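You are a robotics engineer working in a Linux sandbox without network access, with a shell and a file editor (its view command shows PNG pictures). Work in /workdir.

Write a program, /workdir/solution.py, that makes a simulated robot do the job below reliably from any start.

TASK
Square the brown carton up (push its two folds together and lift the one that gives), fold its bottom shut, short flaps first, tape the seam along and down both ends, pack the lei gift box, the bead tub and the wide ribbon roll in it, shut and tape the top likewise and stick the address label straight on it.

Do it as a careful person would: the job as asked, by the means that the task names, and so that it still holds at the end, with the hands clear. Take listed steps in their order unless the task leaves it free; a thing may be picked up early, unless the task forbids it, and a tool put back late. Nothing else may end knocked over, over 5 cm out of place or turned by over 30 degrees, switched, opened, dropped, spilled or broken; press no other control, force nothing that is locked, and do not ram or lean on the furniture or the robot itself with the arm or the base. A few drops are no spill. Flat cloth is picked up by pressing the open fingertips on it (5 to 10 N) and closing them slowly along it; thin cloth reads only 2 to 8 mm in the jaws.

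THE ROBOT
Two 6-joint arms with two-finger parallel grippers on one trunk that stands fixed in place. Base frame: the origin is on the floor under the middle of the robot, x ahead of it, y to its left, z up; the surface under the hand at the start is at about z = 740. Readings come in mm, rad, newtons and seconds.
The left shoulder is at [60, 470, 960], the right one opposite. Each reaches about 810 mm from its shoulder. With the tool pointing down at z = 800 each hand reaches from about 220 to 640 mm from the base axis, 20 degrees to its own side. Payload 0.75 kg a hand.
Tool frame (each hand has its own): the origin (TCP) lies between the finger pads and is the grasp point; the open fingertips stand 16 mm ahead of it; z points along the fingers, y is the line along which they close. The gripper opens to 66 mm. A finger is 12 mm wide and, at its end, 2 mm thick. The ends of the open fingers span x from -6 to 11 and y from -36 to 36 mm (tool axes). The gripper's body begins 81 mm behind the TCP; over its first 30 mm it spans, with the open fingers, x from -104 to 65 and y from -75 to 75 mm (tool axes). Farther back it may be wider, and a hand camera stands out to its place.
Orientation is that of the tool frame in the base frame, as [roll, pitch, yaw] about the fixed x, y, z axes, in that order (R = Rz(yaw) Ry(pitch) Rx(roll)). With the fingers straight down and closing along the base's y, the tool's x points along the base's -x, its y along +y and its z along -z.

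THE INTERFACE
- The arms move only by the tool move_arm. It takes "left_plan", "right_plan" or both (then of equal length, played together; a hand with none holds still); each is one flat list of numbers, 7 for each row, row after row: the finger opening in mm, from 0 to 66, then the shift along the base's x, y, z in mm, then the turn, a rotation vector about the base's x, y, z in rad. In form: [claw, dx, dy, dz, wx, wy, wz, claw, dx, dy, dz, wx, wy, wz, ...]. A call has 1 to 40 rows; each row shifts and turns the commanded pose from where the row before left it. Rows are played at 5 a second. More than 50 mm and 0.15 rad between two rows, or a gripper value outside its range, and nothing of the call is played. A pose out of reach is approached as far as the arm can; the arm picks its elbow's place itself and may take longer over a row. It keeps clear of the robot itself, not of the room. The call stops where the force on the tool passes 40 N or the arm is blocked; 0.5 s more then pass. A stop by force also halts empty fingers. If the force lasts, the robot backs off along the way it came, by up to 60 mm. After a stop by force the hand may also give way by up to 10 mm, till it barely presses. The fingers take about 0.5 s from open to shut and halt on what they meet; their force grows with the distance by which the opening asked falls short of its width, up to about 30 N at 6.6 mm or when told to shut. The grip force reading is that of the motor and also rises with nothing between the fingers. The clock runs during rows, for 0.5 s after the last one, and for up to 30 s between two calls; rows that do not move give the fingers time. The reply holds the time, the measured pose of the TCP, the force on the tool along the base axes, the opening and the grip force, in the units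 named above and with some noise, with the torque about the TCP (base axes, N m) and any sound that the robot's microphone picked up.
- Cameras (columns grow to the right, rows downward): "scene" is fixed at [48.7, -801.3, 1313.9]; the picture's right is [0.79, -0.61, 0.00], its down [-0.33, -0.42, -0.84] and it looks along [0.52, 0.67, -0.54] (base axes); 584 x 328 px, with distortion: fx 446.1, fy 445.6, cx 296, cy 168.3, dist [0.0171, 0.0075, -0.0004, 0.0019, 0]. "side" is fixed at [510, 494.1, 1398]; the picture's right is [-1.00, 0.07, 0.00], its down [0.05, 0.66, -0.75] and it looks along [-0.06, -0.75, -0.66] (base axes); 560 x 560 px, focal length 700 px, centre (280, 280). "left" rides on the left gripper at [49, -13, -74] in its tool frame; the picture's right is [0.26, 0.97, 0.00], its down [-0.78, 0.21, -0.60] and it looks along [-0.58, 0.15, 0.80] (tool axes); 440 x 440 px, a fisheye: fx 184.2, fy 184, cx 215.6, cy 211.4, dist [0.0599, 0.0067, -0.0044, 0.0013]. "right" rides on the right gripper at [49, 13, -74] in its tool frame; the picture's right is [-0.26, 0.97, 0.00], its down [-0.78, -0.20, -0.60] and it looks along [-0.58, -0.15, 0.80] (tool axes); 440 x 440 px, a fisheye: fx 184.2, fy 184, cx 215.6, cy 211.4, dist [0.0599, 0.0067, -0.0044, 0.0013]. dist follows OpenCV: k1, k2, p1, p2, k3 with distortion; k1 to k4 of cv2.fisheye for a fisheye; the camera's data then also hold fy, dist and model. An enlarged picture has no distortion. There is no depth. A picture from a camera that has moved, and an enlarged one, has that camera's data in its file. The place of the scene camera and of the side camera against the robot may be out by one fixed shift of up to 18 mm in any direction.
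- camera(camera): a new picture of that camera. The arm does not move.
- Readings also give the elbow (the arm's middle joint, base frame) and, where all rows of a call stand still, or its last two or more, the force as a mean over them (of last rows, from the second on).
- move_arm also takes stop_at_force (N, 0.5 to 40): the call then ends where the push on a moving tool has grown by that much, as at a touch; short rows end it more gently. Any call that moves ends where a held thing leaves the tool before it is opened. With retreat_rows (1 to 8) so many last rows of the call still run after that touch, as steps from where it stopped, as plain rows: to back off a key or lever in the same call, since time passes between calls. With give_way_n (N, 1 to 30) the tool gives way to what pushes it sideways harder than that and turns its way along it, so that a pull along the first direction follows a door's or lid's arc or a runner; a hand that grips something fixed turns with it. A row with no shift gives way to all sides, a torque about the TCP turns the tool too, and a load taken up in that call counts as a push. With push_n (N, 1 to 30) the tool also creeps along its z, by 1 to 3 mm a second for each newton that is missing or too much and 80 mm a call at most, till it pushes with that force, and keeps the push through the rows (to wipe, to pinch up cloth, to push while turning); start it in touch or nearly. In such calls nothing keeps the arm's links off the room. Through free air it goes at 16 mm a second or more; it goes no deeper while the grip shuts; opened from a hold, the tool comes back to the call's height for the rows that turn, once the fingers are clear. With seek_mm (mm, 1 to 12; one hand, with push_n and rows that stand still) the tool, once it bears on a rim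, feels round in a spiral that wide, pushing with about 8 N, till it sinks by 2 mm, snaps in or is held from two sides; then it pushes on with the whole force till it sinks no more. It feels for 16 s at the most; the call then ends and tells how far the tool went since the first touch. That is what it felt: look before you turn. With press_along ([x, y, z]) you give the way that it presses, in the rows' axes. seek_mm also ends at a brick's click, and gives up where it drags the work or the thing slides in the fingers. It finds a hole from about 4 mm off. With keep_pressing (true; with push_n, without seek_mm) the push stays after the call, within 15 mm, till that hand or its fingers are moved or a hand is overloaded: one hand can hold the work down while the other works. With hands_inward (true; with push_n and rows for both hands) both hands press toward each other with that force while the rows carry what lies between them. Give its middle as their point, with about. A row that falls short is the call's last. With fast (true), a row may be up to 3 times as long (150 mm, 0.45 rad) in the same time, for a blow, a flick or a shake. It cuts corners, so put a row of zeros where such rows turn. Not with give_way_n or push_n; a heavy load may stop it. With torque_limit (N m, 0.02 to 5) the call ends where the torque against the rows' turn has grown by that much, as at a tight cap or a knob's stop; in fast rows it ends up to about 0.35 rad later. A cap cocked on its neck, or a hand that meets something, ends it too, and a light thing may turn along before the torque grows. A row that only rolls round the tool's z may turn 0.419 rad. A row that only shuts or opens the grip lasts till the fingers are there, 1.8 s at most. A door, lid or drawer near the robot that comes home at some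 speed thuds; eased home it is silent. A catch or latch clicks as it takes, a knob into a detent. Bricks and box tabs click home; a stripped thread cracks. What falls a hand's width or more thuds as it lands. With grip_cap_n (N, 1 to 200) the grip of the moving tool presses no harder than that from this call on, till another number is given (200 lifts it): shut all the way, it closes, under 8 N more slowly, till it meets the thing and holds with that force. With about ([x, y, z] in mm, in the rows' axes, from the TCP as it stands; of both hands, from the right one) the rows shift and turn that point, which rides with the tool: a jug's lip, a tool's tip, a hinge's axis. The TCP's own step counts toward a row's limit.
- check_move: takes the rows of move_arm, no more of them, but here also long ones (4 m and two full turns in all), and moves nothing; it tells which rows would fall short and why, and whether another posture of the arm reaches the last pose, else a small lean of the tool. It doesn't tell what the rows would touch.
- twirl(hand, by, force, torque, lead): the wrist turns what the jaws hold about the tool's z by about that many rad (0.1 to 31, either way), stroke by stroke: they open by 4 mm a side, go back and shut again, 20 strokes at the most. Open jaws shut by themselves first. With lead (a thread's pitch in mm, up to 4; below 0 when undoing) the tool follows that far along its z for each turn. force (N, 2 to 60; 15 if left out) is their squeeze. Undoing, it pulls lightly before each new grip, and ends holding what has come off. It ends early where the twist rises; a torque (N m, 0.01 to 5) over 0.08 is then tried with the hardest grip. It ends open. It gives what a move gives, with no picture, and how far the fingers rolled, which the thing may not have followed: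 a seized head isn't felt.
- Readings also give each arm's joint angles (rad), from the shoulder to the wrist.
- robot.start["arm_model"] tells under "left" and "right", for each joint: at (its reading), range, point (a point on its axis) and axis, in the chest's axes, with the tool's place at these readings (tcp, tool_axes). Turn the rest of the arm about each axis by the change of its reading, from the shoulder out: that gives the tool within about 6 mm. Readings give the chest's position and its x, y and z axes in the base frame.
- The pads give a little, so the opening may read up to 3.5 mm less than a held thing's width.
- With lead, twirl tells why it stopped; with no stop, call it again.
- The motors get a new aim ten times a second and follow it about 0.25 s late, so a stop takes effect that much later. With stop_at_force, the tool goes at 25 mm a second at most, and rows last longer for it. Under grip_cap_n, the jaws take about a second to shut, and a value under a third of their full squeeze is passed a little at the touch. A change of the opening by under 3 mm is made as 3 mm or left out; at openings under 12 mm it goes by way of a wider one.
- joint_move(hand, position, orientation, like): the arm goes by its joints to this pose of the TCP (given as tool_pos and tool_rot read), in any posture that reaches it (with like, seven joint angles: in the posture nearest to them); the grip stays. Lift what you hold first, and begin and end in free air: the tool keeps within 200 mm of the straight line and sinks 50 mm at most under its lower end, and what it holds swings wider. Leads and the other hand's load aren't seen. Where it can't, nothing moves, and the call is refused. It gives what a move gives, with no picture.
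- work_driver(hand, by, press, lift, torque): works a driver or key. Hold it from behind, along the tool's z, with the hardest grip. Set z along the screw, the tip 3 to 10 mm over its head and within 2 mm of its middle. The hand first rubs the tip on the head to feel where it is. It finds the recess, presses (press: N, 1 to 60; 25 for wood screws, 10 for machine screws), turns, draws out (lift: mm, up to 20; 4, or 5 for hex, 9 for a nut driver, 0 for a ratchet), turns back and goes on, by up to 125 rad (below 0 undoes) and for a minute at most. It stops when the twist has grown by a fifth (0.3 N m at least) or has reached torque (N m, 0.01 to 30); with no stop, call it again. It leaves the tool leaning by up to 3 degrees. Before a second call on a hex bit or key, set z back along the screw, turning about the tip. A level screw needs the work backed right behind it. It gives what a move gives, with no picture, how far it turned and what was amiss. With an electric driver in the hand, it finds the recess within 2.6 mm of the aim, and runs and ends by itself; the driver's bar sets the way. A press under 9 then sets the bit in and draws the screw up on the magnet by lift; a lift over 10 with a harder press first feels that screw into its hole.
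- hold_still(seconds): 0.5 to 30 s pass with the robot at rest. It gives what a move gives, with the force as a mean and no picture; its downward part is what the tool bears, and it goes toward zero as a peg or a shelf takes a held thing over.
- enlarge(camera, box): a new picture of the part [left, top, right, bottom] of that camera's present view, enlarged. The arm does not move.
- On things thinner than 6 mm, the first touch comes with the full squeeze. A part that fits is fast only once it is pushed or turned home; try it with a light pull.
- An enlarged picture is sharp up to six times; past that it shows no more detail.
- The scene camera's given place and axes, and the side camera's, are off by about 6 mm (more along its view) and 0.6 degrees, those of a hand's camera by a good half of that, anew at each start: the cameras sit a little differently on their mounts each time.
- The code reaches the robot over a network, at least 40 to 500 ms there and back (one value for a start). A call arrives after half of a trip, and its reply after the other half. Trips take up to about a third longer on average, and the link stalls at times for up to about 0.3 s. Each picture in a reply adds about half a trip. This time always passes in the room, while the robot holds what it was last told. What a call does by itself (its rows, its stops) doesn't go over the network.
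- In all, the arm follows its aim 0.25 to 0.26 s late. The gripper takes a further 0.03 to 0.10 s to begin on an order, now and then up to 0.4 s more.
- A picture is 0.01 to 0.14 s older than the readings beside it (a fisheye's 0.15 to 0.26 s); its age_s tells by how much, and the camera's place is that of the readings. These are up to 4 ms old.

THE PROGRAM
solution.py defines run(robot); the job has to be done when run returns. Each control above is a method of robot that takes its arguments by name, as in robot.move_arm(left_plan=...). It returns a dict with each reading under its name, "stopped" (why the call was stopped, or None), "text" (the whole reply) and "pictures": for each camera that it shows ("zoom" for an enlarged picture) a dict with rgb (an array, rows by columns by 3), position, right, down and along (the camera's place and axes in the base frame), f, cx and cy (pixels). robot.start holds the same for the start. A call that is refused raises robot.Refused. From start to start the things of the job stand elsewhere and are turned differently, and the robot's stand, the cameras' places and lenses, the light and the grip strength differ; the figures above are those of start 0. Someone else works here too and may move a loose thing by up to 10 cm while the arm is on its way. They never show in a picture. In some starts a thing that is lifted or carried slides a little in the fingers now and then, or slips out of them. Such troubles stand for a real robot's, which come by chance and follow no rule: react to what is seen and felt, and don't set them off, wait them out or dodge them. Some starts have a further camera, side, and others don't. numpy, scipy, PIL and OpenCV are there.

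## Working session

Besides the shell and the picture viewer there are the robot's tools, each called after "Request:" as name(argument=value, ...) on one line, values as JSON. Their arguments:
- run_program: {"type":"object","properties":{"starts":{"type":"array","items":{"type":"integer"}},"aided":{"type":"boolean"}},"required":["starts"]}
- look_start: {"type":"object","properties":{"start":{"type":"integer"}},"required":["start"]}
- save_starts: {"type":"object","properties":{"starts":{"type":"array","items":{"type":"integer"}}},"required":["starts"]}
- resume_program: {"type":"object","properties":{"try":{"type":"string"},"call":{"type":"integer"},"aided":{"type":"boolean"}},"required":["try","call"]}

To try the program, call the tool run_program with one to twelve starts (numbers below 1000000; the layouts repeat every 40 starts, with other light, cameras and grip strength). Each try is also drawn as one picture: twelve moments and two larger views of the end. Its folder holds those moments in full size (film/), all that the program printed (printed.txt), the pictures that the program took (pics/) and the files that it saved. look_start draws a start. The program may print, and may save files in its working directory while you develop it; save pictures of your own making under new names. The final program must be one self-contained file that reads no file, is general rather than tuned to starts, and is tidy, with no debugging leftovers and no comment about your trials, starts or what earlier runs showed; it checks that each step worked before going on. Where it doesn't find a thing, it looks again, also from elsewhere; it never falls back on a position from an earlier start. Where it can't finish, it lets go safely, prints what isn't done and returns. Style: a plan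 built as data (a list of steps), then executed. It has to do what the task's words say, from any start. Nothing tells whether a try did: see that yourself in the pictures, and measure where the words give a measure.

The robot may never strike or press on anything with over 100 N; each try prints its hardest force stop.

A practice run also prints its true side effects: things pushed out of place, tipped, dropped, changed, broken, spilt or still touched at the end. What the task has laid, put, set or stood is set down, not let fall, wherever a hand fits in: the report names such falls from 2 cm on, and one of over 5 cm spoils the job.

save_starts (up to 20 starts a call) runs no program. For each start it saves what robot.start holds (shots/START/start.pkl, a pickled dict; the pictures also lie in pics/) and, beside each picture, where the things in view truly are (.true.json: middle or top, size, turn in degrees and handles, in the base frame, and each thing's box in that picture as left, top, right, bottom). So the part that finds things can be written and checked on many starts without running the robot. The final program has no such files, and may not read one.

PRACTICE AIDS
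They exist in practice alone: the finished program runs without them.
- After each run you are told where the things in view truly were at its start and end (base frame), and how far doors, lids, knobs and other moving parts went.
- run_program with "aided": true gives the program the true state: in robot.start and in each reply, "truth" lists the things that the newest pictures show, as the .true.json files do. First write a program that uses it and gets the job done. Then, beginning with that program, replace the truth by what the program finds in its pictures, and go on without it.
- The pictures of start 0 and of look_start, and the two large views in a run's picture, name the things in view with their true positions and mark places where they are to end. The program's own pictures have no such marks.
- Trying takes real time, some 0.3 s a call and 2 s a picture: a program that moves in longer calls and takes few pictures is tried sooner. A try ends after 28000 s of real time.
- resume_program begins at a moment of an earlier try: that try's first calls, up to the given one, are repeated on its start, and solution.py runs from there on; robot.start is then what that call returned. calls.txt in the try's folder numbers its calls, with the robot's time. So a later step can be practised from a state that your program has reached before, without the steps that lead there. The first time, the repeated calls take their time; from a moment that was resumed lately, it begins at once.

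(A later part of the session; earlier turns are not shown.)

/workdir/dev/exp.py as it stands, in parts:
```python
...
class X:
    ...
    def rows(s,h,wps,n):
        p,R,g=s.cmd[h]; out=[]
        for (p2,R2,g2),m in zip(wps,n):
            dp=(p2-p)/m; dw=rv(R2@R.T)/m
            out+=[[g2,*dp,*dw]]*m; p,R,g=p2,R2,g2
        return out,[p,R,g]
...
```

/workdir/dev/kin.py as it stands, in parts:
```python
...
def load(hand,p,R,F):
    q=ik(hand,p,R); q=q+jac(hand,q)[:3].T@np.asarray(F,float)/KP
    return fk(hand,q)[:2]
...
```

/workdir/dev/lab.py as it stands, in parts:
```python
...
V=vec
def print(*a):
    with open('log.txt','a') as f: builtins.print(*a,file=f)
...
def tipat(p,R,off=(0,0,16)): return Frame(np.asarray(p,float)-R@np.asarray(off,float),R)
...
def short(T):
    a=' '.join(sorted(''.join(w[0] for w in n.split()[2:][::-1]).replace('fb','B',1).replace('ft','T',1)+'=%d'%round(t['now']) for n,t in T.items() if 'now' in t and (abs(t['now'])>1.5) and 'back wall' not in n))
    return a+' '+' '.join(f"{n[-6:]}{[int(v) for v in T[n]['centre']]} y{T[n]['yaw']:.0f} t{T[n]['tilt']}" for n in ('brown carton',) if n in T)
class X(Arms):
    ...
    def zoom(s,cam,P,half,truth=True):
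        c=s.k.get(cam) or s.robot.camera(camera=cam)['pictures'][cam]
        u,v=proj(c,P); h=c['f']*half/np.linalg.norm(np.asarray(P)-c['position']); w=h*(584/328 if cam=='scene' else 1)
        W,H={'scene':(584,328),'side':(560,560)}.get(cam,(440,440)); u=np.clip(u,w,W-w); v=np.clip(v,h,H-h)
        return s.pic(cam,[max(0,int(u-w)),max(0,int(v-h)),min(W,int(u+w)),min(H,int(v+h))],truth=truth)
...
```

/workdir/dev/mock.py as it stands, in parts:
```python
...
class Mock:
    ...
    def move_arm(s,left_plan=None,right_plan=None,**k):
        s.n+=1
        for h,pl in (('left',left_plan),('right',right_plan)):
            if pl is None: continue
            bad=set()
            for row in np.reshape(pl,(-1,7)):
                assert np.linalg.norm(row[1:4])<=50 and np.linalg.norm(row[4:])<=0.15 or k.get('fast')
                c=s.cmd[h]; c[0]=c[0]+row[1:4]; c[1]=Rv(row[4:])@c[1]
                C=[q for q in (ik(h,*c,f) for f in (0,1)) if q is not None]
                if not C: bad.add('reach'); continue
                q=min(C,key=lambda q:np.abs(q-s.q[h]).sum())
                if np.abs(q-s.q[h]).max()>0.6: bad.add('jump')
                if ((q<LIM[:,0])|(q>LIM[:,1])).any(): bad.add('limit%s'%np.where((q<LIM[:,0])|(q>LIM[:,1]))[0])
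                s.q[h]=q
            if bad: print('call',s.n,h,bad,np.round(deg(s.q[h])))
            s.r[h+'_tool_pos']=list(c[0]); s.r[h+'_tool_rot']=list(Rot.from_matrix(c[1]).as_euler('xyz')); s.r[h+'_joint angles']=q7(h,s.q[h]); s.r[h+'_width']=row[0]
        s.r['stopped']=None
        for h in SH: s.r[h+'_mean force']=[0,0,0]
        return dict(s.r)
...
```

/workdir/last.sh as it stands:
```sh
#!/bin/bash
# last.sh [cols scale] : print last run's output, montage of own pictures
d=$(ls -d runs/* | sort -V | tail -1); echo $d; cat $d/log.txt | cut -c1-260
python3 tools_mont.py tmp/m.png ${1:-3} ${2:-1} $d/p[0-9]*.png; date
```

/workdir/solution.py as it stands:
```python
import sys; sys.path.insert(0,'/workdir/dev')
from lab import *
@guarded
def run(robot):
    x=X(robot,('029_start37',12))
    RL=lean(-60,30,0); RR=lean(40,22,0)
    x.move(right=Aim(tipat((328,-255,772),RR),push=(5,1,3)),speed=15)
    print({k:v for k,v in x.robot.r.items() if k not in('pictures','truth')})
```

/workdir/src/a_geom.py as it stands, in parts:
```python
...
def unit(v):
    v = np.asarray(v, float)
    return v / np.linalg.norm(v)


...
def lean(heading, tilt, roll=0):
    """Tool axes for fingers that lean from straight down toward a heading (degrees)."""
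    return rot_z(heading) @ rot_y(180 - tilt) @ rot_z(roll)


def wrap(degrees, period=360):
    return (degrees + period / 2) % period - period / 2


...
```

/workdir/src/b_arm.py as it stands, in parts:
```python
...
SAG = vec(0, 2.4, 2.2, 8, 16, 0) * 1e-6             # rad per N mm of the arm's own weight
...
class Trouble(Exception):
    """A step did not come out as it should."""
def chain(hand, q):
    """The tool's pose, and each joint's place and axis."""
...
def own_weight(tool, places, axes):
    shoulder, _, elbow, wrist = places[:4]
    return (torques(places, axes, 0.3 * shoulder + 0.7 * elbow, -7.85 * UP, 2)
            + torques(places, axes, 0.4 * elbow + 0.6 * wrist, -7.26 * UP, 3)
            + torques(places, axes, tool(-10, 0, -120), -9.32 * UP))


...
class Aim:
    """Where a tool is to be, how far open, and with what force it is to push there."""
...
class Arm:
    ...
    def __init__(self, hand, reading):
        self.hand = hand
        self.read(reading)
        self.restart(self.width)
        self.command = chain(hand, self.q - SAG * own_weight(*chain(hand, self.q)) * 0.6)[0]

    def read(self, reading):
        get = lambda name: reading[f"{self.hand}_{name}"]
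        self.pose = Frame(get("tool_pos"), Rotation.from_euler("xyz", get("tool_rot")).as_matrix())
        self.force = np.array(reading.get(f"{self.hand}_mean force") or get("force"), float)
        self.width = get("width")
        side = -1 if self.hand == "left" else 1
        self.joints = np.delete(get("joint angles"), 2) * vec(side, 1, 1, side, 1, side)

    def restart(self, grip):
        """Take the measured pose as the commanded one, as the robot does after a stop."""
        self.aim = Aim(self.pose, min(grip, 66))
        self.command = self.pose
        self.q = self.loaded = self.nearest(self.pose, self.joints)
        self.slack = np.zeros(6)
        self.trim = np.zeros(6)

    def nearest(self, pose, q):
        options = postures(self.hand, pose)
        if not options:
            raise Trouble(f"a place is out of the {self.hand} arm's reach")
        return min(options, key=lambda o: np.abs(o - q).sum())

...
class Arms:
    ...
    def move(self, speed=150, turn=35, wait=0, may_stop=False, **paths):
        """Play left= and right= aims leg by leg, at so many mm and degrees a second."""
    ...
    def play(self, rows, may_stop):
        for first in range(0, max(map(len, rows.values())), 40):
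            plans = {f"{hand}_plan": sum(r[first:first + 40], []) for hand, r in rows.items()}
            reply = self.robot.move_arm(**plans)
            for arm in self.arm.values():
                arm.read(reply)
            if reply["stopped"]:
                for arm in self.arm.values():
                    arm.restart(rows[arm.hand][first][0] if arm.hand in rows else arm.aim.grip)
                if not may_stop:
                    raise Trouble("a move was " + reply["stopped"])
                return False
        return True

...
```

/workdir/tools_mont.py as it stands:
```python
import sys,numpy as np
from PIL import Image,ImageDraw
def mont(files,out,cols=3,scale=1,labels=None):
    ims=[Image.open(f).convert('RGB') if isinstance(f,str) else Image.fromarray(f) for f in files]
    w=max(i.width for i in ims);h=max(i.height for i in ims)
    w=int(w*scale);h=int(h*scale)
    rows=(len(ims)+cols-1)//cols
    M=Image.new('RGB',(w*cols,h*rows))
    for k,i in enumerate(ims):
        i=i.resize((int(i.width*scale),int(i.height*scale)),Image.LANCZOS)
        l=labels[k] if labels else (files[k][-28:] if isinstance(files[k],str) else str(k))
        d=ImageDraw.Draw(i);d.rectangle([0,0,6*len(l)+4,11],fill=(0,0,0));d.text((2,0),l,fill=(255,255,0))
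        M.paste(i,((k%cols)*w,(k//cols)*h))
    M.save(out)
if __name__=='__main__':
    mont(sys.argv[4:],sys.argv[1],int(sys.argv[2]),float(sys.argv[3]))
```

Request:
resume_program(try="029_start37", call=12, aided=true)

```text
start 37: the program ran to its end; ended at 28 s after 1 calls; force stops 0; side effects: order carton left is still touched; order carton back bottom is still touched; picture: runs/030_start37/film.png
truly, at the start (base frame, mm): brown carton middle [450.0, -117.0, 742.0], turned -90.0 degrees; lei gift box middle [335.0, 249.0, 763.0], turned 91.0 degrees; brown carton inside top [406.0, -117.0, 818.0], turned -90.0 degrees; bead tub middle [410.0, 205.0, 767.0], turned 89.0 degrees; wide ribbon roll middle [411.0, 287.0, 764.0], turned 79.0 degrees; address label middle [535.0, 173.0, 815.0], turned -70.0 degrees; brown carton left bottom flap middle [365.0, -82.0, 748.0], turned to 0.0 degrees (shut 90.0, open 0.0); brown carton front bottom flap middle [361.0, -117.0, 742.0], turned to 0.0 degrees (shut 90.0, open 0.0); brown carton left wall middle [450.0, -81.0, 748.0], turned to 2.0 degrees (shut 90.0, open 0.0); order tray middle [375.0, 248.0, 746.0], turned 89.0 degrees; brown carton back bottom flap middle [362.0, -267.0, 751.0], turned to 0.0 degrees (shut 90.0, open 0.0); brown carton left top flap middle [535.0, -81.0, 748.0], turned to 0.0 degrees (shut 90.0, open 0.0); label feeder middle [559.0, 182.0, 777.0], turned -70.0 degrees; brown carton front top flap middle [539.0, -116.0, 742.0], turned to 0.0 degrees (shut 90.0, open 0.0); brown carton back wall middle [451.0, -266.0, 751.0], turned to 178.0 degrees (shut 90.0, open 0.0); brown carton right bottom flap middle [366.0, -302.0, 744.0], turned to -0.0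 degrees (shut 90.0, open 0.0)
truly, at the end (base frame, mm): brown carton middle [451.0, -115.0, 742.0], turned -89.0 degrees; lei gift box middle [335.0, 249.0, 763.0], turned 91.0 degrees; brown carton inside top [406.0, -116.0, 818.0], turned -89.0 degrees; bead tub middle [410.0, 205.0, 767.0], turned 89.0 degrees; wide ribbon roll middle [411.0, 287.0, 764.0], turned 79.0 degrees; address label middle [535.0, 173.0, 815.0], turned -70.0 degrees; brown carton left wall middle [450.0, -80.0, 748.0], turned to 2.0 degrees (shut 90.0, open 0.0); brown carton back bottom flap middle [364.0, -266.0, 751.0], turned to 0.5 degrees (shut 90.0, open 0.0); brown carton left bottom flap middle [365.0, -81.0, 748.0], turned to 0.0 degrees (shut 90.0, open 0.0); brown carton front bottom flap middle [362.0, -117.0, 742.0], turned to 0.0 degrees (shut 90.0, open 0.0); brown carton right bottom flap middle [369.0, -301.0, 744.0], turned to -0.1 degrees (shut 90.0, open 0.0); brown carton left top flap middle [535.0, -79.0, 748.0], turned to 0.0 degrees (shut 90.0, open 0.0); brown carton front top flap middle [539.0, -114.0, 742.0], turned to 0.0 degrees (shut 90.0, open 0.0); brown carton back wall middle [453.0, -265.0, 751.0], turned to 178.0 degrees (shut 90.0, open 0.0); brown carton right wall middle [453.0, -300.0, 744.0], turned to 2.0 degrees (shut 90.0, open 0.0); brown carton back top flap middle [542.0, -264.0, 751.0], turned to 0.0 degrees (shut 90.0, open 0.0)
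truly, parts that move: brown carton left bottom flap turns from 90 (shut) to 0 (open) degrees: 0 at the start, 0 to 0 on the way, 0 at the end; brown carton front bottom flap turns from 90 (shut) to 0 (open) degrees: 0 at the start, 0 to 0 on the way, 0 at the end; brown carton left wall turns from 90 (shut) to 0 (open) degrees: 2 at the start, 2 to 2 on the way, 2 at the end; brown carton back bottom flap turns from 90 (shut) to 0 (open) degrees: 0 at the start, 0 to 0.5 on the way, 0.5 at the end; brown carton left top flap turns from 90 (shut) to 0 (open) degrees: 0 at the start, 0 to 0 on the way, 0 at the end; brown carton front top flap turns from 90 (shut) to 0 (open) degrees: 0 at the start, 0 to 0 on the way, 0 at the end; brown carton back wall turns from 90 (shut) to 0 (open) degrees: 178 at the start, 178 to 178 on the way, 178 at the end; brown carton right bottom flap turns from 90 (shut) to 0 (open) degrees: -0 at the start, -0.1 to -0 on the way, -0.1 at the end
```

```bash
cd /workdir; cat $(ls -d runs/* | sort -V | tail -1)/log.txt
```

```text
13 t28 r tip[ 326.9 -248.7  750.1] e[ -1.1   5.8 -22. ] F[-3.  -1.2  2.9] w0.0
{'stopped': None, 'text': "time: 28.1\nleft_tool_pos: [414.1, -88.4, 763.3]\nleft_tool_rot: [3.131, 0.499, 2.063]\nleft_force: [1.7, -2.7, 19.0]\nleft_torque: [0.27, -0.43, -0.01]\nleft_width: 49.8\nleft_finger_force: 0.1\nleft_joint angles: [0.997, 1.052, 0.0, 0.923, 0.045, 0.668, -0.11]\nleft_elbow: [217.1, 225.9, 1057.1]\nright_tool_pos: [322.3, -253.1, 764.8]\nright_tool_rot: [3.114, 0.41, -2.444]\nright_force: [-3.0, -1.2, 2.9]\nright_torque: [-0.06, 0.02, -0.09]\nright_width: 0.0\nright_finger_force: 25.9\nright_joint angles: [0.668, 0.316, 0.0, 2.447, -0.958, -0.049, 0.929]\nright_elbow: [178.0, -376.9, 1226.9]\nright hand out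 of reach, approached as far as the arm can: row 1 (row 1: the arm can't take that pose from this posture; short by 5.0 mm and 0.0 rad)\nright joints allow a turn about the tool's z of: [2.094, -4.538]\nchest position: [-0.4, -0.0, 960.0]\nchest axes: [[1.0, 0.0, 0.0004], [0.0, 1.0, 0.0], [-0.0004, 0.0, 1.0]]", 'time': 28.1, 'left_tool_pos': [414.1, -88.4, 763.3], 'left_tool_rot': [3.131, 0.499, 2.063], 'left_force': [1.7, -2.7, 19.0], 'left_torque': [0.27, -0.43, -0.01], 'left_width': 49.8, 'left_finger_force': 0.1, 'left_joint angles': [0.997, 1.052, 0.0, 0.923, 0.045, 0.668, -0.11], 'left_elbow': [217.1, 225.9, 1057.1], 'right_tool_pos': [322.3, -253.1, 764.8], 'right_tool_rot': [3.114, 0.41, -2.444], 'right_force': [-3.0, -1.2, 2.9], 'right_torque': [-0.06, 0.02, -0.09], 'right_width': 0.0, 'right_finger_force': 25.9, 'right_joint angles': [0.668, 0.316, 0.0, 2.447, -0.958, -0.049, 0.929], 'right_elbow': [178.0, -376.9, 1226.9], 'right hand out of reach, approached as far as the arm can': "row 1 (row 1: the arm can't take that pose from this posture; short by 5.0 mm and 0.0 rad)", "right joints allow a turn about the tool's z of": [2.094, -4.538], 'chest position': [-0.4, -0.0, 960.0], 'chest axes': [[1.0, 0.0, 0.0004], [0.0, 1.0, 0.0], [-0.0004, 0.0, 1.0]]}
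```

```bash
cd /workdir
cat > dev/lay.py <<'E'
import json,glob,numpy as np
def things(s):
    T={}
    for f in sorted(glob.glob(f'/workdir/shots/{s}/pics/*.true.json')):
        for t in json.load(open(f))['things']: T[t['name']]=t
    return T
if __name__=='__main__':
  for s in range(40):
    T=things(s); o=f'{s:2d} '
    for n in ('brown carton','order tray','label feeder','red tape gun'):
        t=T.get(n); o+=(f"{n[-6:]}({t['centre'][0]:.0f},{t['centre'][1]:.0f},{t['yaw']:.0f}) " if t else '- ')
    c=T['brown carton']['centre']
    print(o,'dL %.0f dR %.0f'%(np.hypot(c[0]-60,c[1]-470),np.hypot(c[0]-60,c[1]+470)),'S' if glob.glob(f'/workdir/shots/{s}/pics/*side.png') else '')
E
python3 dev/lay.py
```

```text
 0 carton(479,-214,-106) r tray(382,80,-5) - -  dL 802 dR 491 STraceback (most recent call last):
  File "/workdir/dev/lay.py", line 12, in <module>
    c=T['brown carton']['centre']
      ~^^^^^^^^^^^^^^^^
KeyError: 'brown carton'
```

```bash
cd /workdir; cat > dev/lay.py <<'E'
import json,glob,numpy as np
def things(s):
    T={}
    for f in sorted(glob.glob(f'/workdir/shots/{s}/pics/*.true.json')):
        for t in json.load(open(f))['things']: T[t['name'].replace('order carton','brown carton')]=t
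    return T
if __name__=='__main__':
  names=set()
  for s in range(40):
    T=things(s); o=f'{s:2d} '; names|=set(T)
    for n in ('brown carton','order tray','address label','red tape gun'):
        t=T.get(n); o+=(f"{n[-5:]}({t['centre'][0]:.0f},{t['centre'][1]:.0f},{t['yaw']:.0f}) " if t else '- ')
    c=T.get('brown carton',{}).get('centre',[0,0])
    print(o,'dL %.0f dR %.0f'%(np.hypot(c[0]-60,c[1]-470),np.hypot(c[0]-60,c[1]+470)),'S' if glob.glob(f'/workdir/shots/{s}/pics/*side.png') else '')
  print(names)
E
python3 dev/lay.py
```

```text
 0 arton(479,-214,-106)  tray(382,80,-5) label(539,20,-90) -  dL 802 dR 491 S
 1 -  tray(366,134,-97) label(549,123,-85) -  dL 474 dR 474 S
 2 arton(445,-125,-90)  tray(364,162,-117) label(539,120,-90) -  dL 709 dR 517 S
 3 -  tray(415,163,-97) label(605,178,-73) -  dL 474 dR 474 S
 4 arton(368,-68,-109)  tray(331,168,178) label(526,146,-77) -  dL 620 dR 506 S
 5 arton(457,-86,-90)  tray(425,181,-93) label(596,155,-74) -  dL 683 dR 552 S
 6 arton(473,-192,-89)  tray(389,75,3) label(549,78,-95) -  dL 780 dR 498 S
 7 -  tray(380,155,-3) label(551,183,-107) -  dL 474 dR 474 S
 8 arton(440,-115,-101)  tray(362,177,83) label(503,145,-89) -  dL 698 dR 520 S
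 9 arton(404,-215,-110)  tray(346,115,-98) label(508,86,-72) -  dL 767 dR 428 S
10 arton(349,-134,-63)  tray(340,190,82) label(524,61,-104) -  dL 670 dR 443 S
11 arton(483,-246,-105)  tray(354,49,98) label(528,13,-60) -  dL 832 dR 479 S
12 arton(455,-181,-99) - label(634,91,-86) -  dL 761 dR 489 S
13 arton(448,-236,-68)  tray(413,114,92) label(562,-22,-98) -  dL 806 dR 453 S
14 arton(399,-140,-97)  tray(396,114,-177) label(584,51,-98) -  dL 698 dR 473 S
15 arton(503,-167,-112)  tray(416,149,-88) label(589,95,-80) -  dL 776 dR 537 S
16 arton(479,-87,-92)  tray(455,199,-99) label(626,151,-99) -  dL 697 dR 568 S
17 arton(445,-125,-90) - label(539,120,-90) -  dL 709 dR 517 S
18 arton(451,-68,-71)  tray(385,287,114) label(572,158,-72) -  dL 665 dR 561 S
19 arton(438,-157,-106)  tray(366,120,-105) label(546,106,-53) -  dL 732 dR 491 S
20 arton(377,-53,-80)  tray(344,282,8) label(502,163,-86) -  dL 612 dR 524 S
21 arton(460,-125,-82)  tray(383,130,-28) label(570,138,-104) -  dL 717 dR 528 S
22 -  tray(383,111,-175) label(560,62,-70) -  dL 474 dR 474 S
23 arton(385,-146,-84)  tray(346,124,-93) label(514,70,-77) -  dL 696 dR 459 S
24 -  tray(359,156,70) label(569,97,-70) -  dL 474 dR 474 S
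25 arton(460,-145,-130)  tray(371,135,-79) label(546,100,-88) -  dL 734 dR 515 S
26 arton(388,-34,-79)  tray(373,291,-77) label(552,188,-97) -  dL 601 dR 546 S
27 arton(371,-58,-95)  tray(330,257,169) label(531,171,-62) -  dL 613 dR 516 S
28 arton(410,-123,-89) - label(546,129,-59) -  dL 689 dR 493 S
29 arton(428,-55,-65)  tray(364,223,178) label(520,204,-83) -  dL 641 dR 555 S
30 -  tray(426,107,-168) label(611,129,-67) -  dL 474 dR 474 S
31 -  tray(352,187,77) label(555,121,-71) -  dL 474 dR 474 S
32 arton(403,-147,-89)  tray(377,159,-106) label(555,154,-100) -  dL 706 dR 471 S
33 arton(398,-125,-65)  tray(370,173,-74) label(537,118,-89) -  dL 684 dR 483 S
34 arton(498,-142,-99)  tray(373,107,-98) label(549,131,-112) -  dL 753 dR 547 S
35 arton(391,-14,-101)  tray(374,254,71) label(554,129,-71) -  dL 586 dR 563 S
36 arton(450,-159,-124)  tray(394,215,107) label(577,149,-101) -  dL 740 dR 499 S
37 arton(450,-117,-90)  tray(375,248,89) label(535,173,-70) -  dL 705 dR 526 S
38 arton(445,-133,-71)  tray(371,207,-95) label(546,133,-70) -  dL 715 dR 512 S
39 arton(430,-216,-105)  tray(340,87,79) label(489,20,-90) -  dL 779 dR 449 S
{'wide ribbon roll', 'brown carton front top flap', 'brown carton back top flap', 'brown carton left wall', 'lei gift box', 'brown carton right wall', 'brown carton right top flap', 'order tray', 'address label', 'brown carton right bottom flap', 'brown carton left bottom flap', 'brown carton', 'brown carton inside', 'carton leaflet', 'brown carton left top flap', 'label feeder', 'brown carton back wall', 'bead tub', 'brown carton front bottom flap', 'brown carton back bottom flap'}
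```

```bash
cd /workdir; ls runs; for r in 009 010 011 012 013; do d=$(ls -d runs/${r}_*); echo "== $d"; tail -n +3 $d/solution.py | cut -c1-220 | head -22; grep -c . $d/log.txt; done
```

```text
003_start7
004_start7
005_start1
005_start11
005_start5
006_start2
007_start37
008_start37
009_start37
010_start37
011_start37
012_start37
013_start37
014_start37
015_start37
016_start37
017_start37
018_start37
019_start37
020_start37
021_start37
022_start37
023_start37
024_start37
025_start37
026_start37
027_start13
027_start37
028_start37
029_start37
030_start37
== runs/009_start37
def run(robot):
    x=X(robot)
    x.go(right=(V(430,-480,930),tool(0,0),66)); x.pic('right',truth=True)
    g=x.T['red tape gun']; G=Rz(rad(g['yaw'])); p=V(*g['centre'])+G@V(-45,-17,2); R=tool(g['yaw'],0)
    x.go(right=(p+V(0,0,50),R,50)); x.fix('right',p+V(0,0,50),R,1); x.go(right=(x.cmd['right'][0]-V(0,0,50),),v=15)
    x.go(right=(None,None,0),wait=3); x.pic('right',truth=True); c=x.cmd['right'][0]
    x.go(right=(c+V(0,0,80),),v=10,wait=4); x.pic('right',truth=True); x.pic('scene',truth=True); print(x.r['right_torque'])
    x.go(right=(c+V(0,-130,80),),v=15,wait=4);  x.pic('right',truth=True)
    x.go(right=(c+V(0,-130,2),),v=10,wait=1); x.go(right=(None,None,50),wait=2); x.go(right=(c+V(0,-130,100),))
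    x.mark()
    RL=tool(-90,45,0); RR=tool(90,35,90)
    x.go(left=(tip(V(451,5,850),RL),RL,0),right=(tip(V(451,-388,850),RR),RR,0))
    x.go(left=(tip(V(451,5,750),RL),RL,0),right=(tip(V(451,-388,745),RR),RR,0),v=15)
    x.go(left=(tip(V(451,-3,741),RL),RL,0),right=(tip(V(451,-385,737),RR),RR,0),v=5)
    x.go(right=(tip(V(451,-370,738),RR),RR,0),v=3)
    x.pic('side',truth=True)
    def arc(a,r=146): return (tip(V(451,-227-r*np.cos(rad(a))+4,738+r*np.sin(rad(a))),RR),)
    x.go(right=[arc(a) for a in range(2,31,2)]); x.pic('side',truth=True)
    x.go(right=[arc(a,146-(a-30)/4) for a in range(32,91,3)]); x.pic('side',truth=True); x.pic('scene',truth=True); x.mark()
    x.go(right=[arc(a,130) for a in range(90,60,-3)]); x.pic('side',truth=True)
    x.go(right=[arc(a,130) for a in range(60,106,3)]); x.pic('side',truth=True)
    x.go(right=[arc(a,130) for a in range(105,60,-3)]); x.pic('side',truth=True)
39
== runs/010_start37
def run(robot):
    x=X(robot,('009_start37',15))
    RL=tool(-90,45,0); RR=tool(90,45,90)
    x.go(left=(tip(V(451,5,850),RL),RL,0),right=(tip(V(451,-388,850),RR),RR,0),say=False)
    x.go(left=(tip(V(451,5,750),RL),RL,0),right=(tip(V(451,-388,745),RR),RR,0),v=15,say=False)
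    x.go(left=(tip(V(451,-9,741),RL),RL,0),right=(tip(V(451,-385,734),RR),RR,0),v=5)
    for y in (-370,-365,-360): x.go(right=(tip(V(451,y,735),RR),RR,0),v=3)
    x.pic('side',truth=True)
    def arc(a,r=135): return (tip(V(451,-227-r*np.cos(rad(a))+4,738+r*np.sin(rad(a))),RR),)
    x.go(right=[arc(a) for a in range(2,31,2)]); x.pic('side',truth=True)
    x.go(right=[arc(a) for a in range(32,91,3)]); x.pic('side',truth=True); x.mark()
    x.go(right=[arc(a,130) for a in range(90,50,-4)]); x.pic('side',truth=True)
    x.go(right=[arc(a,130) for a in range(50,107,4)]); x.pic('side',truth=True)
    x.go(right=[arc(a,130) for a in range(105,50,-4)]); x.pic('side',truth=True)
    x.call('hold_still',seconds=10); x.pic('side',truth=True)
    x.mark()
14
== runs/011_start37
def run(robot):
    x=X(robot,('009_start37',15))
    RL=tool(-90,15,0); RR=tool(90,12,0)
    x.go(left=(tip(V(451,8,850),RL),RL,55),right=(tip(V(451,-392,850),RR),RR,55),say=False)
    x.go(left=(tip(V(451,8,745),RL),RL),right=(tip(V(451,-392,740),RR),RR),v=15,say=False)
    pl=tip(V(451,-4,742),RL); pr=tip(V(451,-380,737),RR)
    x.go(left=load('left',pl,RL,[0,-1,-5]),right=load('right',pr,RR,[0,2,0]),v=5)
    x.go(left=load('left',pl,RL,[0,-8,-5]),right=load('right',pr,RR,[0,8,0]),v=5)
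    pr=pr+V(0,2,30)
    for F in (8,12,16,20,24):
        x.go(left=load('left',pl,RL,[0,-F,-5]),right=load('right',pr,RR,[0,F,0]),v=5); x.pic('side',truth=True)
        if x.T['brown carton left wall']['now']>6: break
    x.mark()
21
== runs/012_start37
def run(robot):
    x=X(robot,('009_start37',15))
    RL=tool(-20,35,0); RR=tool(20,35,0)
    x.go(left=(V(300,20,850),RL,66),right=(V(310,-400,850),RR,66),say=False)
    x.go(left=(V(325,15,785),RL,66),right=(V(325,-395,780),RR,66),say=False,wait=2)
    zoom(x,'left',V(335,-12,745),25); zoom(x,'right',V(335,-375,745),25); zoom(x,'right',V(400,-377,748),20)
    x.go(right=(V(325,-165,785),RR,66),say=False,wait=2)
    zoom(x,'right',V(335,-160,745),25)
== runs/013_start37
def run(robot):
    x=X(robot,('009_start37',15))
    RL=tool(-90,32,-90); RR=tool(90,32,90)
    x.go(left=(tip(V(451,8,850),RL),RL,0),right=(tip(V(451,-392,850),RR),RR,0),say=False)
    x.go(left=(tip(V(451,8,745),RL),RL),right=(tip(V(451,-392,740),RR),RR),v=15,say=False)
    pl=tip(V(451,-5,739),RL); pr=tip(V(451,-380,735),RR)
    x.go(left=load('left',pl,RL,[0,-2,0]),right=load('right',pr,RR,[0,2,0]),v=5)
    x.go(left=load('left',pl,RL,[0,-5,-2]),right=load('right',pr,RR,[0,5,0]),v=5)
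    pr=pr+V(0,2,30)
    x.go(left=load('left',pl,RL,[0,-5,-2]),right=load('right',pr,RR,[0,5,0]),v=5); x.pic('side',truth=True)
    for F in (15,22,30,30):
        r=x.go(left=(None,),right=(None,),wait=15,push_n=F,hands_inward=True,about=[0,190,0]); x.pic('side',truth=True)
        if x.T['brown carton left wall']['now']>6: break
    x.mark()
21grep: runs/012_start37/log.txt: No such file or directory
```

```bash
cd /workdir; cut -c1-200 runs/013_start37/log.txt; echo; cut -c1-200 runs/011_start37/log.txt | tail -12; ls runs/012_start37 runs/012_start37/pics | head -40
```

```text
18 t30 l p[444.7   2.1 752.6] e[-1.7  4.3 -1.5] er[0.  0.3 0.9] F[-3.8  3.1  1.5] w0.0 g25.4
18 t30 r p[ 448.2 -384.3  757.1] e[-1.  -1.4  8.1] er[ 1.1 -0.3 -0.6] F[-0.6  0.3  1.2] w0.0 g18.1
19 t32 l p[442.9   0.3 752. ] e[ 5.1  9.4 -0.6] er[0.1 0.1 1.2] F[-1.9  3.7  2.4] w0.0 g25.0
19 t32 r p[ 446.8 -381.1  756.2] e[ 0.5 -6.5  6.4] er[ 0.6 -0.5 -1.2] F[ 0.4 -1.7  0.9] w0.0 g17.9
20 t34 l p[443.1   0.4 751.9] e[ 5.3  9.5 -0.7] er[0.1 0.  1.1] F[-2.8  6.5  4.6] w0.0 g25.0
20 t34 r p[ 444.3 -380.9  776.5] e[-2.1 -8.1 -3.2] er[ 0.7  0.5 -1.3] F[ 2.4 -3.  -3.4] w0.0 g17.7
21 TRUTH Bb=0 Bf=0 Bl=0 Tb=0 Tf=0 Tl=0 Tr=0 wb=178 wl=2 wr=2 ('carton', [449.0, -117.0, 748.0], -90.0, 3)
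22 t38 l p[463.3  -3.9 751.4] e[25.5  5.2 -1.2] er[ 0.7 -0.2  2.6] F[-6.7 19.3  8.5] w0.0 g24.4
22 t38 r p[ 449.5 -385.   775.4] e[  3.1 -12.2  -4.3] er[-0.3 -0.1 -3.7] F[  2.6 -14.6  -1.6] w0.0 g18.2
23 TRUTH Bb=0 Bf=0 Bl=0 Tb=0 Tf=0 Tl=0 Tr=0 wb=178 wl=2 wr=2 ('carton', [465.0, -122.0, 748.0], -92.0, 3)
STOPPED stopped in row 14 (right hand): the arm was blocked; the commanded pose is now the measured one
24 t42 l p[483.1  -6.7 751.7] e[0. 0. 0.] er[0. 0. 0.] F[ 1.3 -1.7  1.5] w0.0 g25.1
24 t42 r p[ 455.3 -385.9  774.6] e[0. 0. 0.] er[0. 0. 0.] F[ 0.3  0.7 -0.9] w0.0 g19.0
25 TRUTH Bb=0 Bf=0 Bl=0 Tb=0 Tf=0 Tl=0 Tr=0 wb=178 wl=2 wr=2 ('carton', [480.0, -125.0, 747.0], -94.0, 3)
26 t45 l p[489.4 -53.5 760.5] e[  6.3 -46.8   8.8] er[-0.2 -0.6  0.9] F[-4.4  6.4  4.2] w0.0 g24.7
26 t45 r p[ 460.5 -336.7  772.9] e[ 5.2 49.2 -1.7] er[-0.3 -0.2 -0.7] F[-2.4 -2.6  0. ] w0.0 g19.7
27 TRUTH Bb=0 Bf=0 Bl=0 Tb=0 Tf=0 Tl=0 Tr=0 wb=178 wl=2 wr=2 ('carton', [475.0, -73.0, 747.0], -92.0, 3)
28 t47 l p[488.6 -54.4 760.6] e[  5.5 -47.7   8.9] er[-0.2 -0.6  0.8] F[-1.   4.4  3.3] w0.0 g25.1
28 t47 r p[ 460.8 -332.3  771.9] e[ 5.5 53.6 -2.7] er[-0.4 -0.2 -0.7] F[-2.3 -3.1  0.5] w0.0 g19.6
29 TRUTH Bb=0 Bf=0 Bl=0 Tb=0 Tf=0 Tl=0 Tr=0 wb=178 wl=2 wr=2 ('carton', [475.0, -69.0, 747.0], -92.0, 3)
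MARK  29

23 TRUTH Bb=0 Bf=0 Bl=0 Tb=0 Tf=0 Tl=0 Tr=0 wb=178 wl=2 wr=2 ('carton', [456.0, -114.0, 747.0], -90.0, 3)
STOPPED stopped in row 5 (left hand): the arm was blocked (hand on something outside); the commanded pose is now the m
24 t41 l p[451.8   2.6 754.7] e[0. 0. 0.] er[0. 0. 0.] F[ 0.8 -0.5  1.9] w55.2 g0.4
24 t41 r p[ 441.7 -378.9  780. ] e[0. 0. 0.] er[0. 0. 0.] F[ 0.5 -1.1  0.2] w54.8 g0.1
25 TRUTH Bb=0 Bf=0 Bl=0 Tb=0 Tf=0 Tl=0 Tr=0 wb=178 wl=2 wr=2 ('carton', [457.0, -115.0, 742.0], -90.0, 0)
26 t47 l p[367.5 -76.4 764.7] e[ 1.9  2.  -0.2] er[ 0.4 -0.1  0. ] F[-2.   3.7  0.6] w55.0 g0.0
26 t47 r p[ 425.6 -309.7  778.3] e[-2.4 -2.6 -7. ] er[-0.1  0.8 -0.3] F[ 3.4  1.  -1.3] w54.8 g0.1
27 TRUTH Bb=0 Bf=0 Bl=0 Tb=0 Tf=0 Tl=0 Tr=0 wb=178 wl=2 wr=2 ('carton', [439.0, -174.0, 742.0], -83.0, 0)
28 t49 l p[349.  -91.5 767.6] e[ 1.9  1.7 -0.9] er[ 0.2 -0.   0. ] F[0.2 0.1 0.2] w55.0 g0.1
28 t49 r p[ 420.1 -296.3  779.1] e[-1.6 -3.4 -6.7] er[-0.   0.7 -0.6] F[ 2.  -0.2 -1.9] w54.8 g0.1
29 TRUTH Bb=0 Bf=0 Bl=0 Tb=0 Tf=0 Tl=0 Tr=0 wb=178 wl=2 wr=2 ('carton', [439.0, -174.0, 742.0], -83.0, 0)
MARK  29
runs/012_start37:
calls.txt
film
film.png
p019_left.png
p021_right.png
p023_right.png
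p026_right.png
pic_19.pkl
pic_21.pkl
pic_23.pkl
pic_26.pkl
pics
printed.txt
solution.py

runs/012_start37/pics:
024_left.json
024_left.png
025_zoom.json
025_zoom.png
026_right.json
026_right.png
027_zoom.json
027_zoom.png
028_right.json
028_right.png
029_zoom.json
029_zoom.png
031_right.json
031_right.png
032_zoom.json
032_zoom.png
```

```bash
cd /workdir; python3 tools_mont.py tmp/m.png 2 1 runs/012_start37/p0*.png
```

```text
(no output)
```

View /workdir/tmp/m.png

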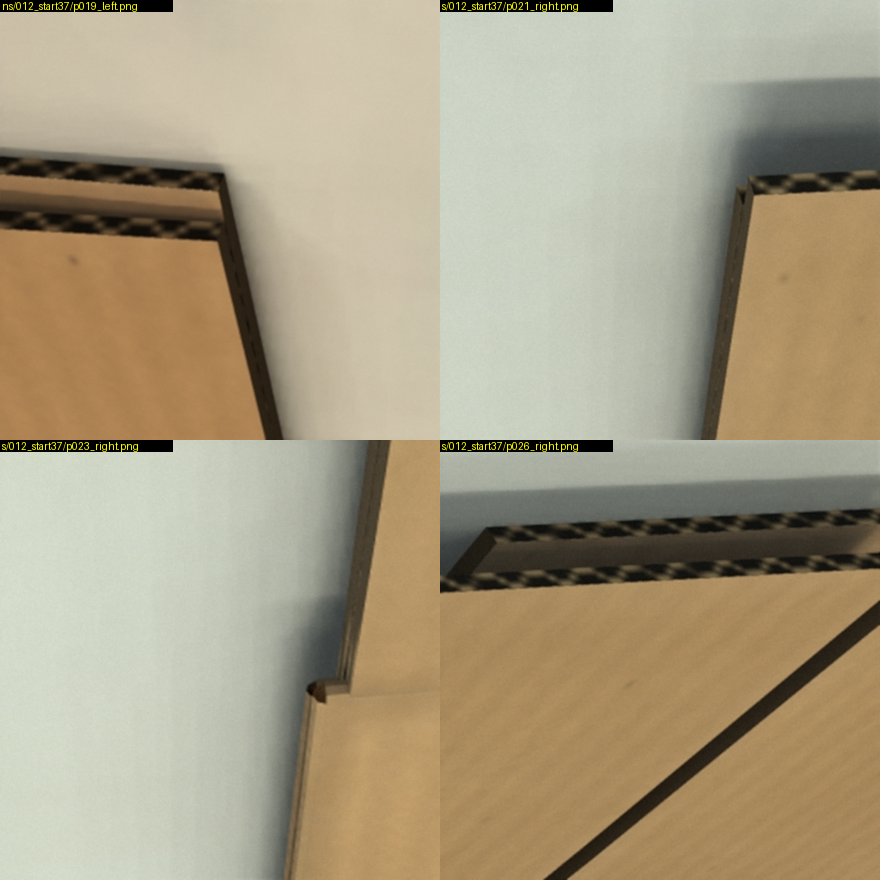

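```bash
cd /workdir; python3 - <<'E'
import re
p='src/b_arm.py'; s=open(p).read()
s=s.replace('''        self.restart(self.width)
        self.command = chain(hand, self.q - SAG * own_weight(*chain(hand, self.q)) * 0.6)[0]
''','''        self.restart(self.width, sagging=0.6)
''')
s=s.replace('''    def restart(self, grip):
        """Take the measured pose as the commanded one, as the robot does after a stop."""
        self.aim = Aim(self.pose, min(grip, 66))
        self.command = self.pose
        self.q = self.loaded = self.nearest(self.pose, self.joints)
''','''    def restart(self, grip, sagging=0.0):
        """Take the measured pose as the commanded one, as the robot does after a stop."""
        self.aim = Aim(self.pose, min(grip, 66))
        self.q = self.loaded = self.nearest(self.pose, self.joints)
        self.command = chain(self.hand, self.q - sagging * SAG * own_weight(*chain(self.hand, self.q)))[0]
''')
s=s.replace('''            if reply["stopped"]:
                for arm in self.arm.values():
                    arm.restart(rows[arm.hand][first][0] if arm.hand in rows else arm.aim.grip)
                if not may_stop:
                    raise Trouble("a move was " + reply["stopped"])
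                return False
''','''            short = [f"{key}: {reply[key]}" for key in reply if "out of reach" in key]
            if reply["stopped"] or short:
                for arm in self.arm.values():
                    grip = rows[arm.hand][first][0] if arm.hand in rows else arm.aim.grip
                    arm.restart(grip, sagging=0 if reply["stopped"] else 1)
                if not may_stop:
                    raise Trouble("a move ended early: " + (reply["stopped"] or short[0]))
                return False
''')
open(p,'w').write(s)
p='src/a_geom.py'; s=open(p).read()
s=s.replace('''def wrap(''','''def aimed(along, closing):
    """Tool axes for fingers that point along one direction and close about along another."""
    z = unit(along)
    x = unit(np.cross(closing, z))
    return np.column_stack([x, np.cross(z, x), z])


def wrap(''')
open(p,'w').write(s)
p='dev/mock.py'; s=open(p).read()
s=s.replace("""                s.q[h]=q
""","""                if abs(q[4])<0.15: bad.add('sing')
                s.q[h]=q
""")
open(p,'w').write(s)
E
cat > solution.py <<'E'
import sys; sys.path.insert(0,'/workdir/dev')
from lab import *
@guarded
def run(robot):
    x=X(robot,('029_start37',6))
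    RL=lean(-60,30,0); RR=aimed((0.27,-0.2,-1),(-1,0,0)); N=(0,30,16)
    def look(): x.zoom('side',V(400,-200,780),200)
    x.move(left=Aim(tipat((420,-100,830),RL),50),right=Aim(tipat((305,-255,850),RR,N),60))
    x.move(left=tipat((420,-100,757),RL),right=tipat((305,-255,755),RR,N),speed=80)
    x.move(left=Aim(tipat((420,-100,752),RL),push=(0,0,-15)),right=Aim(tipat((308,-255,743),RR,N),push=(0,0,-3)),speed=20)
    x.move(right=Aim(tipat((323,-255,744),RR,N),push=(4,0,0)),speed=15); look()
    for a in (20,45,70,95):
        P=V(400-77*np.cos(np.radians(a)),-255,744+77*np.sin(np.radians(a)))
        x.move(right=Aim(tipat(P,RR,N),push=(4,0,1)),speed=25); look()
    x.move(right=tipat((345,-255,821),RR,N),speed=30); look()
    x.move(right=tipat((315,-255,850),RR,N),speed=50); look()
E
python3 dev/mock.py
```

```text
mock ok
```

Request:
resume_program(try="029_start37", call=6, aided=true)

```text
start 37: the program ran to its end; ended at 42 s after 17 calls; force stops 0; side effects: order carton left is still touched; picture: runs/031_start37/film.png
truly, at the start (base frame, mm): brown carton middle [450.0, -117.0, 742.0], turned -90.0 degrees; lei gift box middle [335.0, 249.0, 763.0], turned 91.0 degrees; brown carton inside top [406.0, -117.0, 818.0], turned -90.0 degrees; bead tub middle [410.0, 205.0, 767.0], turned 89.0 degrees; wide ribbon roll middle [411.0, 287.0, 764.0], turned 79.0 degrees; address label middle [535.0, 173.0, 815.0], turned -70.0 degrees; brown carton left bottom flap middle [365.0, -82.0, 748.0], turned to 0.0 degrees (shut 90.0, open 0.0); brown carton front bottom flap middle [361.0, -117.0, 742.0], turned to 0.0 degrees (shut 90.0, open 0.0); brown carton left wall middle [450.0, -81.0, 748.0], turned to 2.0 degrees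 (shut 90.0, open 0.0); order tray middle [375.0, 248.0, 746.0], turned 89.0 degrees; brown carton back bottom flap middle [362.0, -267.0, 751.0], turned to 0.0 degrees (shut 90.0, open 0.0); brown carton left top flap middle [535.0, -81.0, 748.0], turned to 0.0 degrees (shut 90.0, open 0.0); label feeder middle [559.0, 182.0, 777.0], turned -70.0 degrees; brown carton front top flap middle [539.0, -116.0, 742.0], turned to 0.0 degrees (shut 90.0, open 0.0); brown carton back wall middle [451.0, -266.0, 751.0], turned to 178.0 degrees (shut 90.0, open 0.0); brown carton right bottom flap middle [366.0, -302.0, 744.0], turned to -0.0 degrees (shut 90.0, open 0.0)
truly, at the end (base frame, mm): brown carton middle [449.0, -116.0, 742.0], turned -90.0 degrees; lei gift box middle [335.0, 249.0, 763.0], turned 91.0 degrees; brown carton inside top [405.0, -116.0, 818.0], turned -90.0 degrees; bead tub middle [410.0, 205.0, 767.0], turned 89.0 degrees; wide ribbon roll middle [411.0, 287.0, 764.0], turned 79.0 degrees; address label middle [535.0, 173.0, 815.0], turned -70.0 degrees; brown carton left wall middle [449.0, -81.0, 748.0], turned to 2.0 degrees (shut 90.0, open 0.0); brown carton left bottom flap middle [364.0, -81.0, 748.0], turned to 0.0 degrees (shut 90.0, open 0.0); brown carton front bottom flap middle [361.0, -116.0, 742.0], turned to 0.0 degrees (shut 90.0, open 0.0); brown carton left top flap middle [534.0, -80.0, 748.0], turned to 0.0 degrees (shut 90.0, open 0.0); brown carton back bottom flap middle [362.0, -266.0, 751.0], turned to 0.0 degrees (shut 90.0, open 0.0); brown carton front top flap middle [538.0, -115.0, 742.0], turned to 0.0 degrees (shut 90.0, open 0.0); brown carton right bottom flap middle [366.0, -301.0, 744.0], turned to -0.0 degrees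 (shut 90.0, open 0.0); brown carton back wall middle [451.0, -266.0, 751.0], turned to 178.0 degrees (shut 90.0, open 0.0); brown carton right wall middle [451.0, -301.0, 744.0], turned to 2.0 degrees (shut 90.0, open 0.0); brown carton back top flap middle [539.0, -265.0, 751.0], turned to 0.0 degrees (shut 90.0, open 0.0)
truly, parts that move: brown carton left bottom flap turns from 90 (shut) to 0 (open) degrees: 0 at the start, 0 to 0 on the way, 0 at the end; brown carton front bottom flap turns from 90 (shut) to 0 (open) degrees: 0 at the start, 0 to 0 on the way, 0 at the end; brown carton left wall turns from 90 (shut) to 0 (open) degrees: 2 at the start, 2 to 2 on the way, 2 at the end; brown carton back bottom flap turns from 90 (shut) to 0 (open) degrees: 0 at the start, 0 to 0 on the way, 0 at the end; brown carton left top flap turns from 90 (shut) to 0 (open) degrees: 0 at the start, 0 to 0 on the way, 0 at the end; brown carton front top flap turns from 90 (shut) to 0 (open) degrees: 0 at the start, 0 to 0 on the way, 0 at the end; brown carton back wall turns from 90 (shut) to 0 (open) degrees: 178 at the start, 178 to 178 on the way, 178 at the end; brown carton right bottom flap turns from 90 (shut) to 0 (open) degrees: -0 at the start, -0 to -0 on the way, -0 at the end
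```

```bash
cd /workdir; ./last.sh 4 0.6
```

```text
runs/031_start37
7 t20 l tip[ 421.4 -101.3  831.6] e[ 1.4 -1.1  1.5] F[-3.1  4.3 -0.1] w50.0
7 t20 r tip[ 334.2 -253.3  859.6] e[0.3 0.2 2.1] F[-2.2 -2.8 -0.9] w59.8
8 t22 l tip[ 422.  -101.1  760.7] e[ 1.9 -0.9  3.6] F[0.6 0.3 1.1] w50.0
8 t22 r tip[ 334.3 -251.9  766.2] e[0.3 1.5 3.7] F[0.7 0.9 1.5] w59.8
9 t23 l tip[417.6 -95.9 749.5] e[-2.2  3.9 -2.4] F[ 2.7 -4.3 16.4] w49.8
9 t23 r tip[ 334.3 -254.4  750.7] e[-2.6 -0.9  0.2] F[-2.6 -0.9  1.4] w59.8
10 t25 r tip[ 357.  -253.2  756.3] e[4.9 0.2 4.8] F[-1.7 -2.9  1.9] w59.8
11 TRUTH wl=2 wr=2 carton[450, -116, 742] y-90 t0
12 t27 r tip[ 361.7 -253.4  782.3] e[ 5.1 -0.   4.5] F[-0.1  0.  -3.7] w59.8
13 TRUTH wl=2 wr=2 carton[450, -116, 742] y-90 t0
14 t30 r tip[ 380.  -253.   810.5] e[5.4 0.4 4.6] F[ 0.9  0.6 -2.3] w59.8
15 TRUTH wl=2 wr=2 carton[450, -116, 742] y-90 t0
16 t33 r tip[ 409.1 -252.8  829.1] e[6.2 0.5 5.2] F[-2.1 -1.4  0. ] w59.8
17 TRUTH wl=2 wr=2 carton[450, -116, 742] y-90 t0
18 t36 r tip[ 443.4 -253.9  834.2] e[ 7.5 -0.6  5.9] F[-2.9 -1.4 -0.7] w59.8
19 TRUTH wl=2 wr=2 carton[450, -116, 742] y-90 t0
20 t39 r tip[ 375.3 -252.3  832. ] e[1.3 1.1 3.5] F[ 2.4  2.6 -0.6] w59.8
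21 TRUTH wl=2 wr=2 carton[449, -116, 742] y-90 t0
22 t41 r tip[ 345.  -253.2  860.7] e[1.1 0.3 3.2] F[ 2.8  2.  -1.5] w59.8
23 TRUTH wl=2 wr=2 carton[449, -116, 742] y-90 t0
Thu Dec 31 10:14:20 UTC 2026
```

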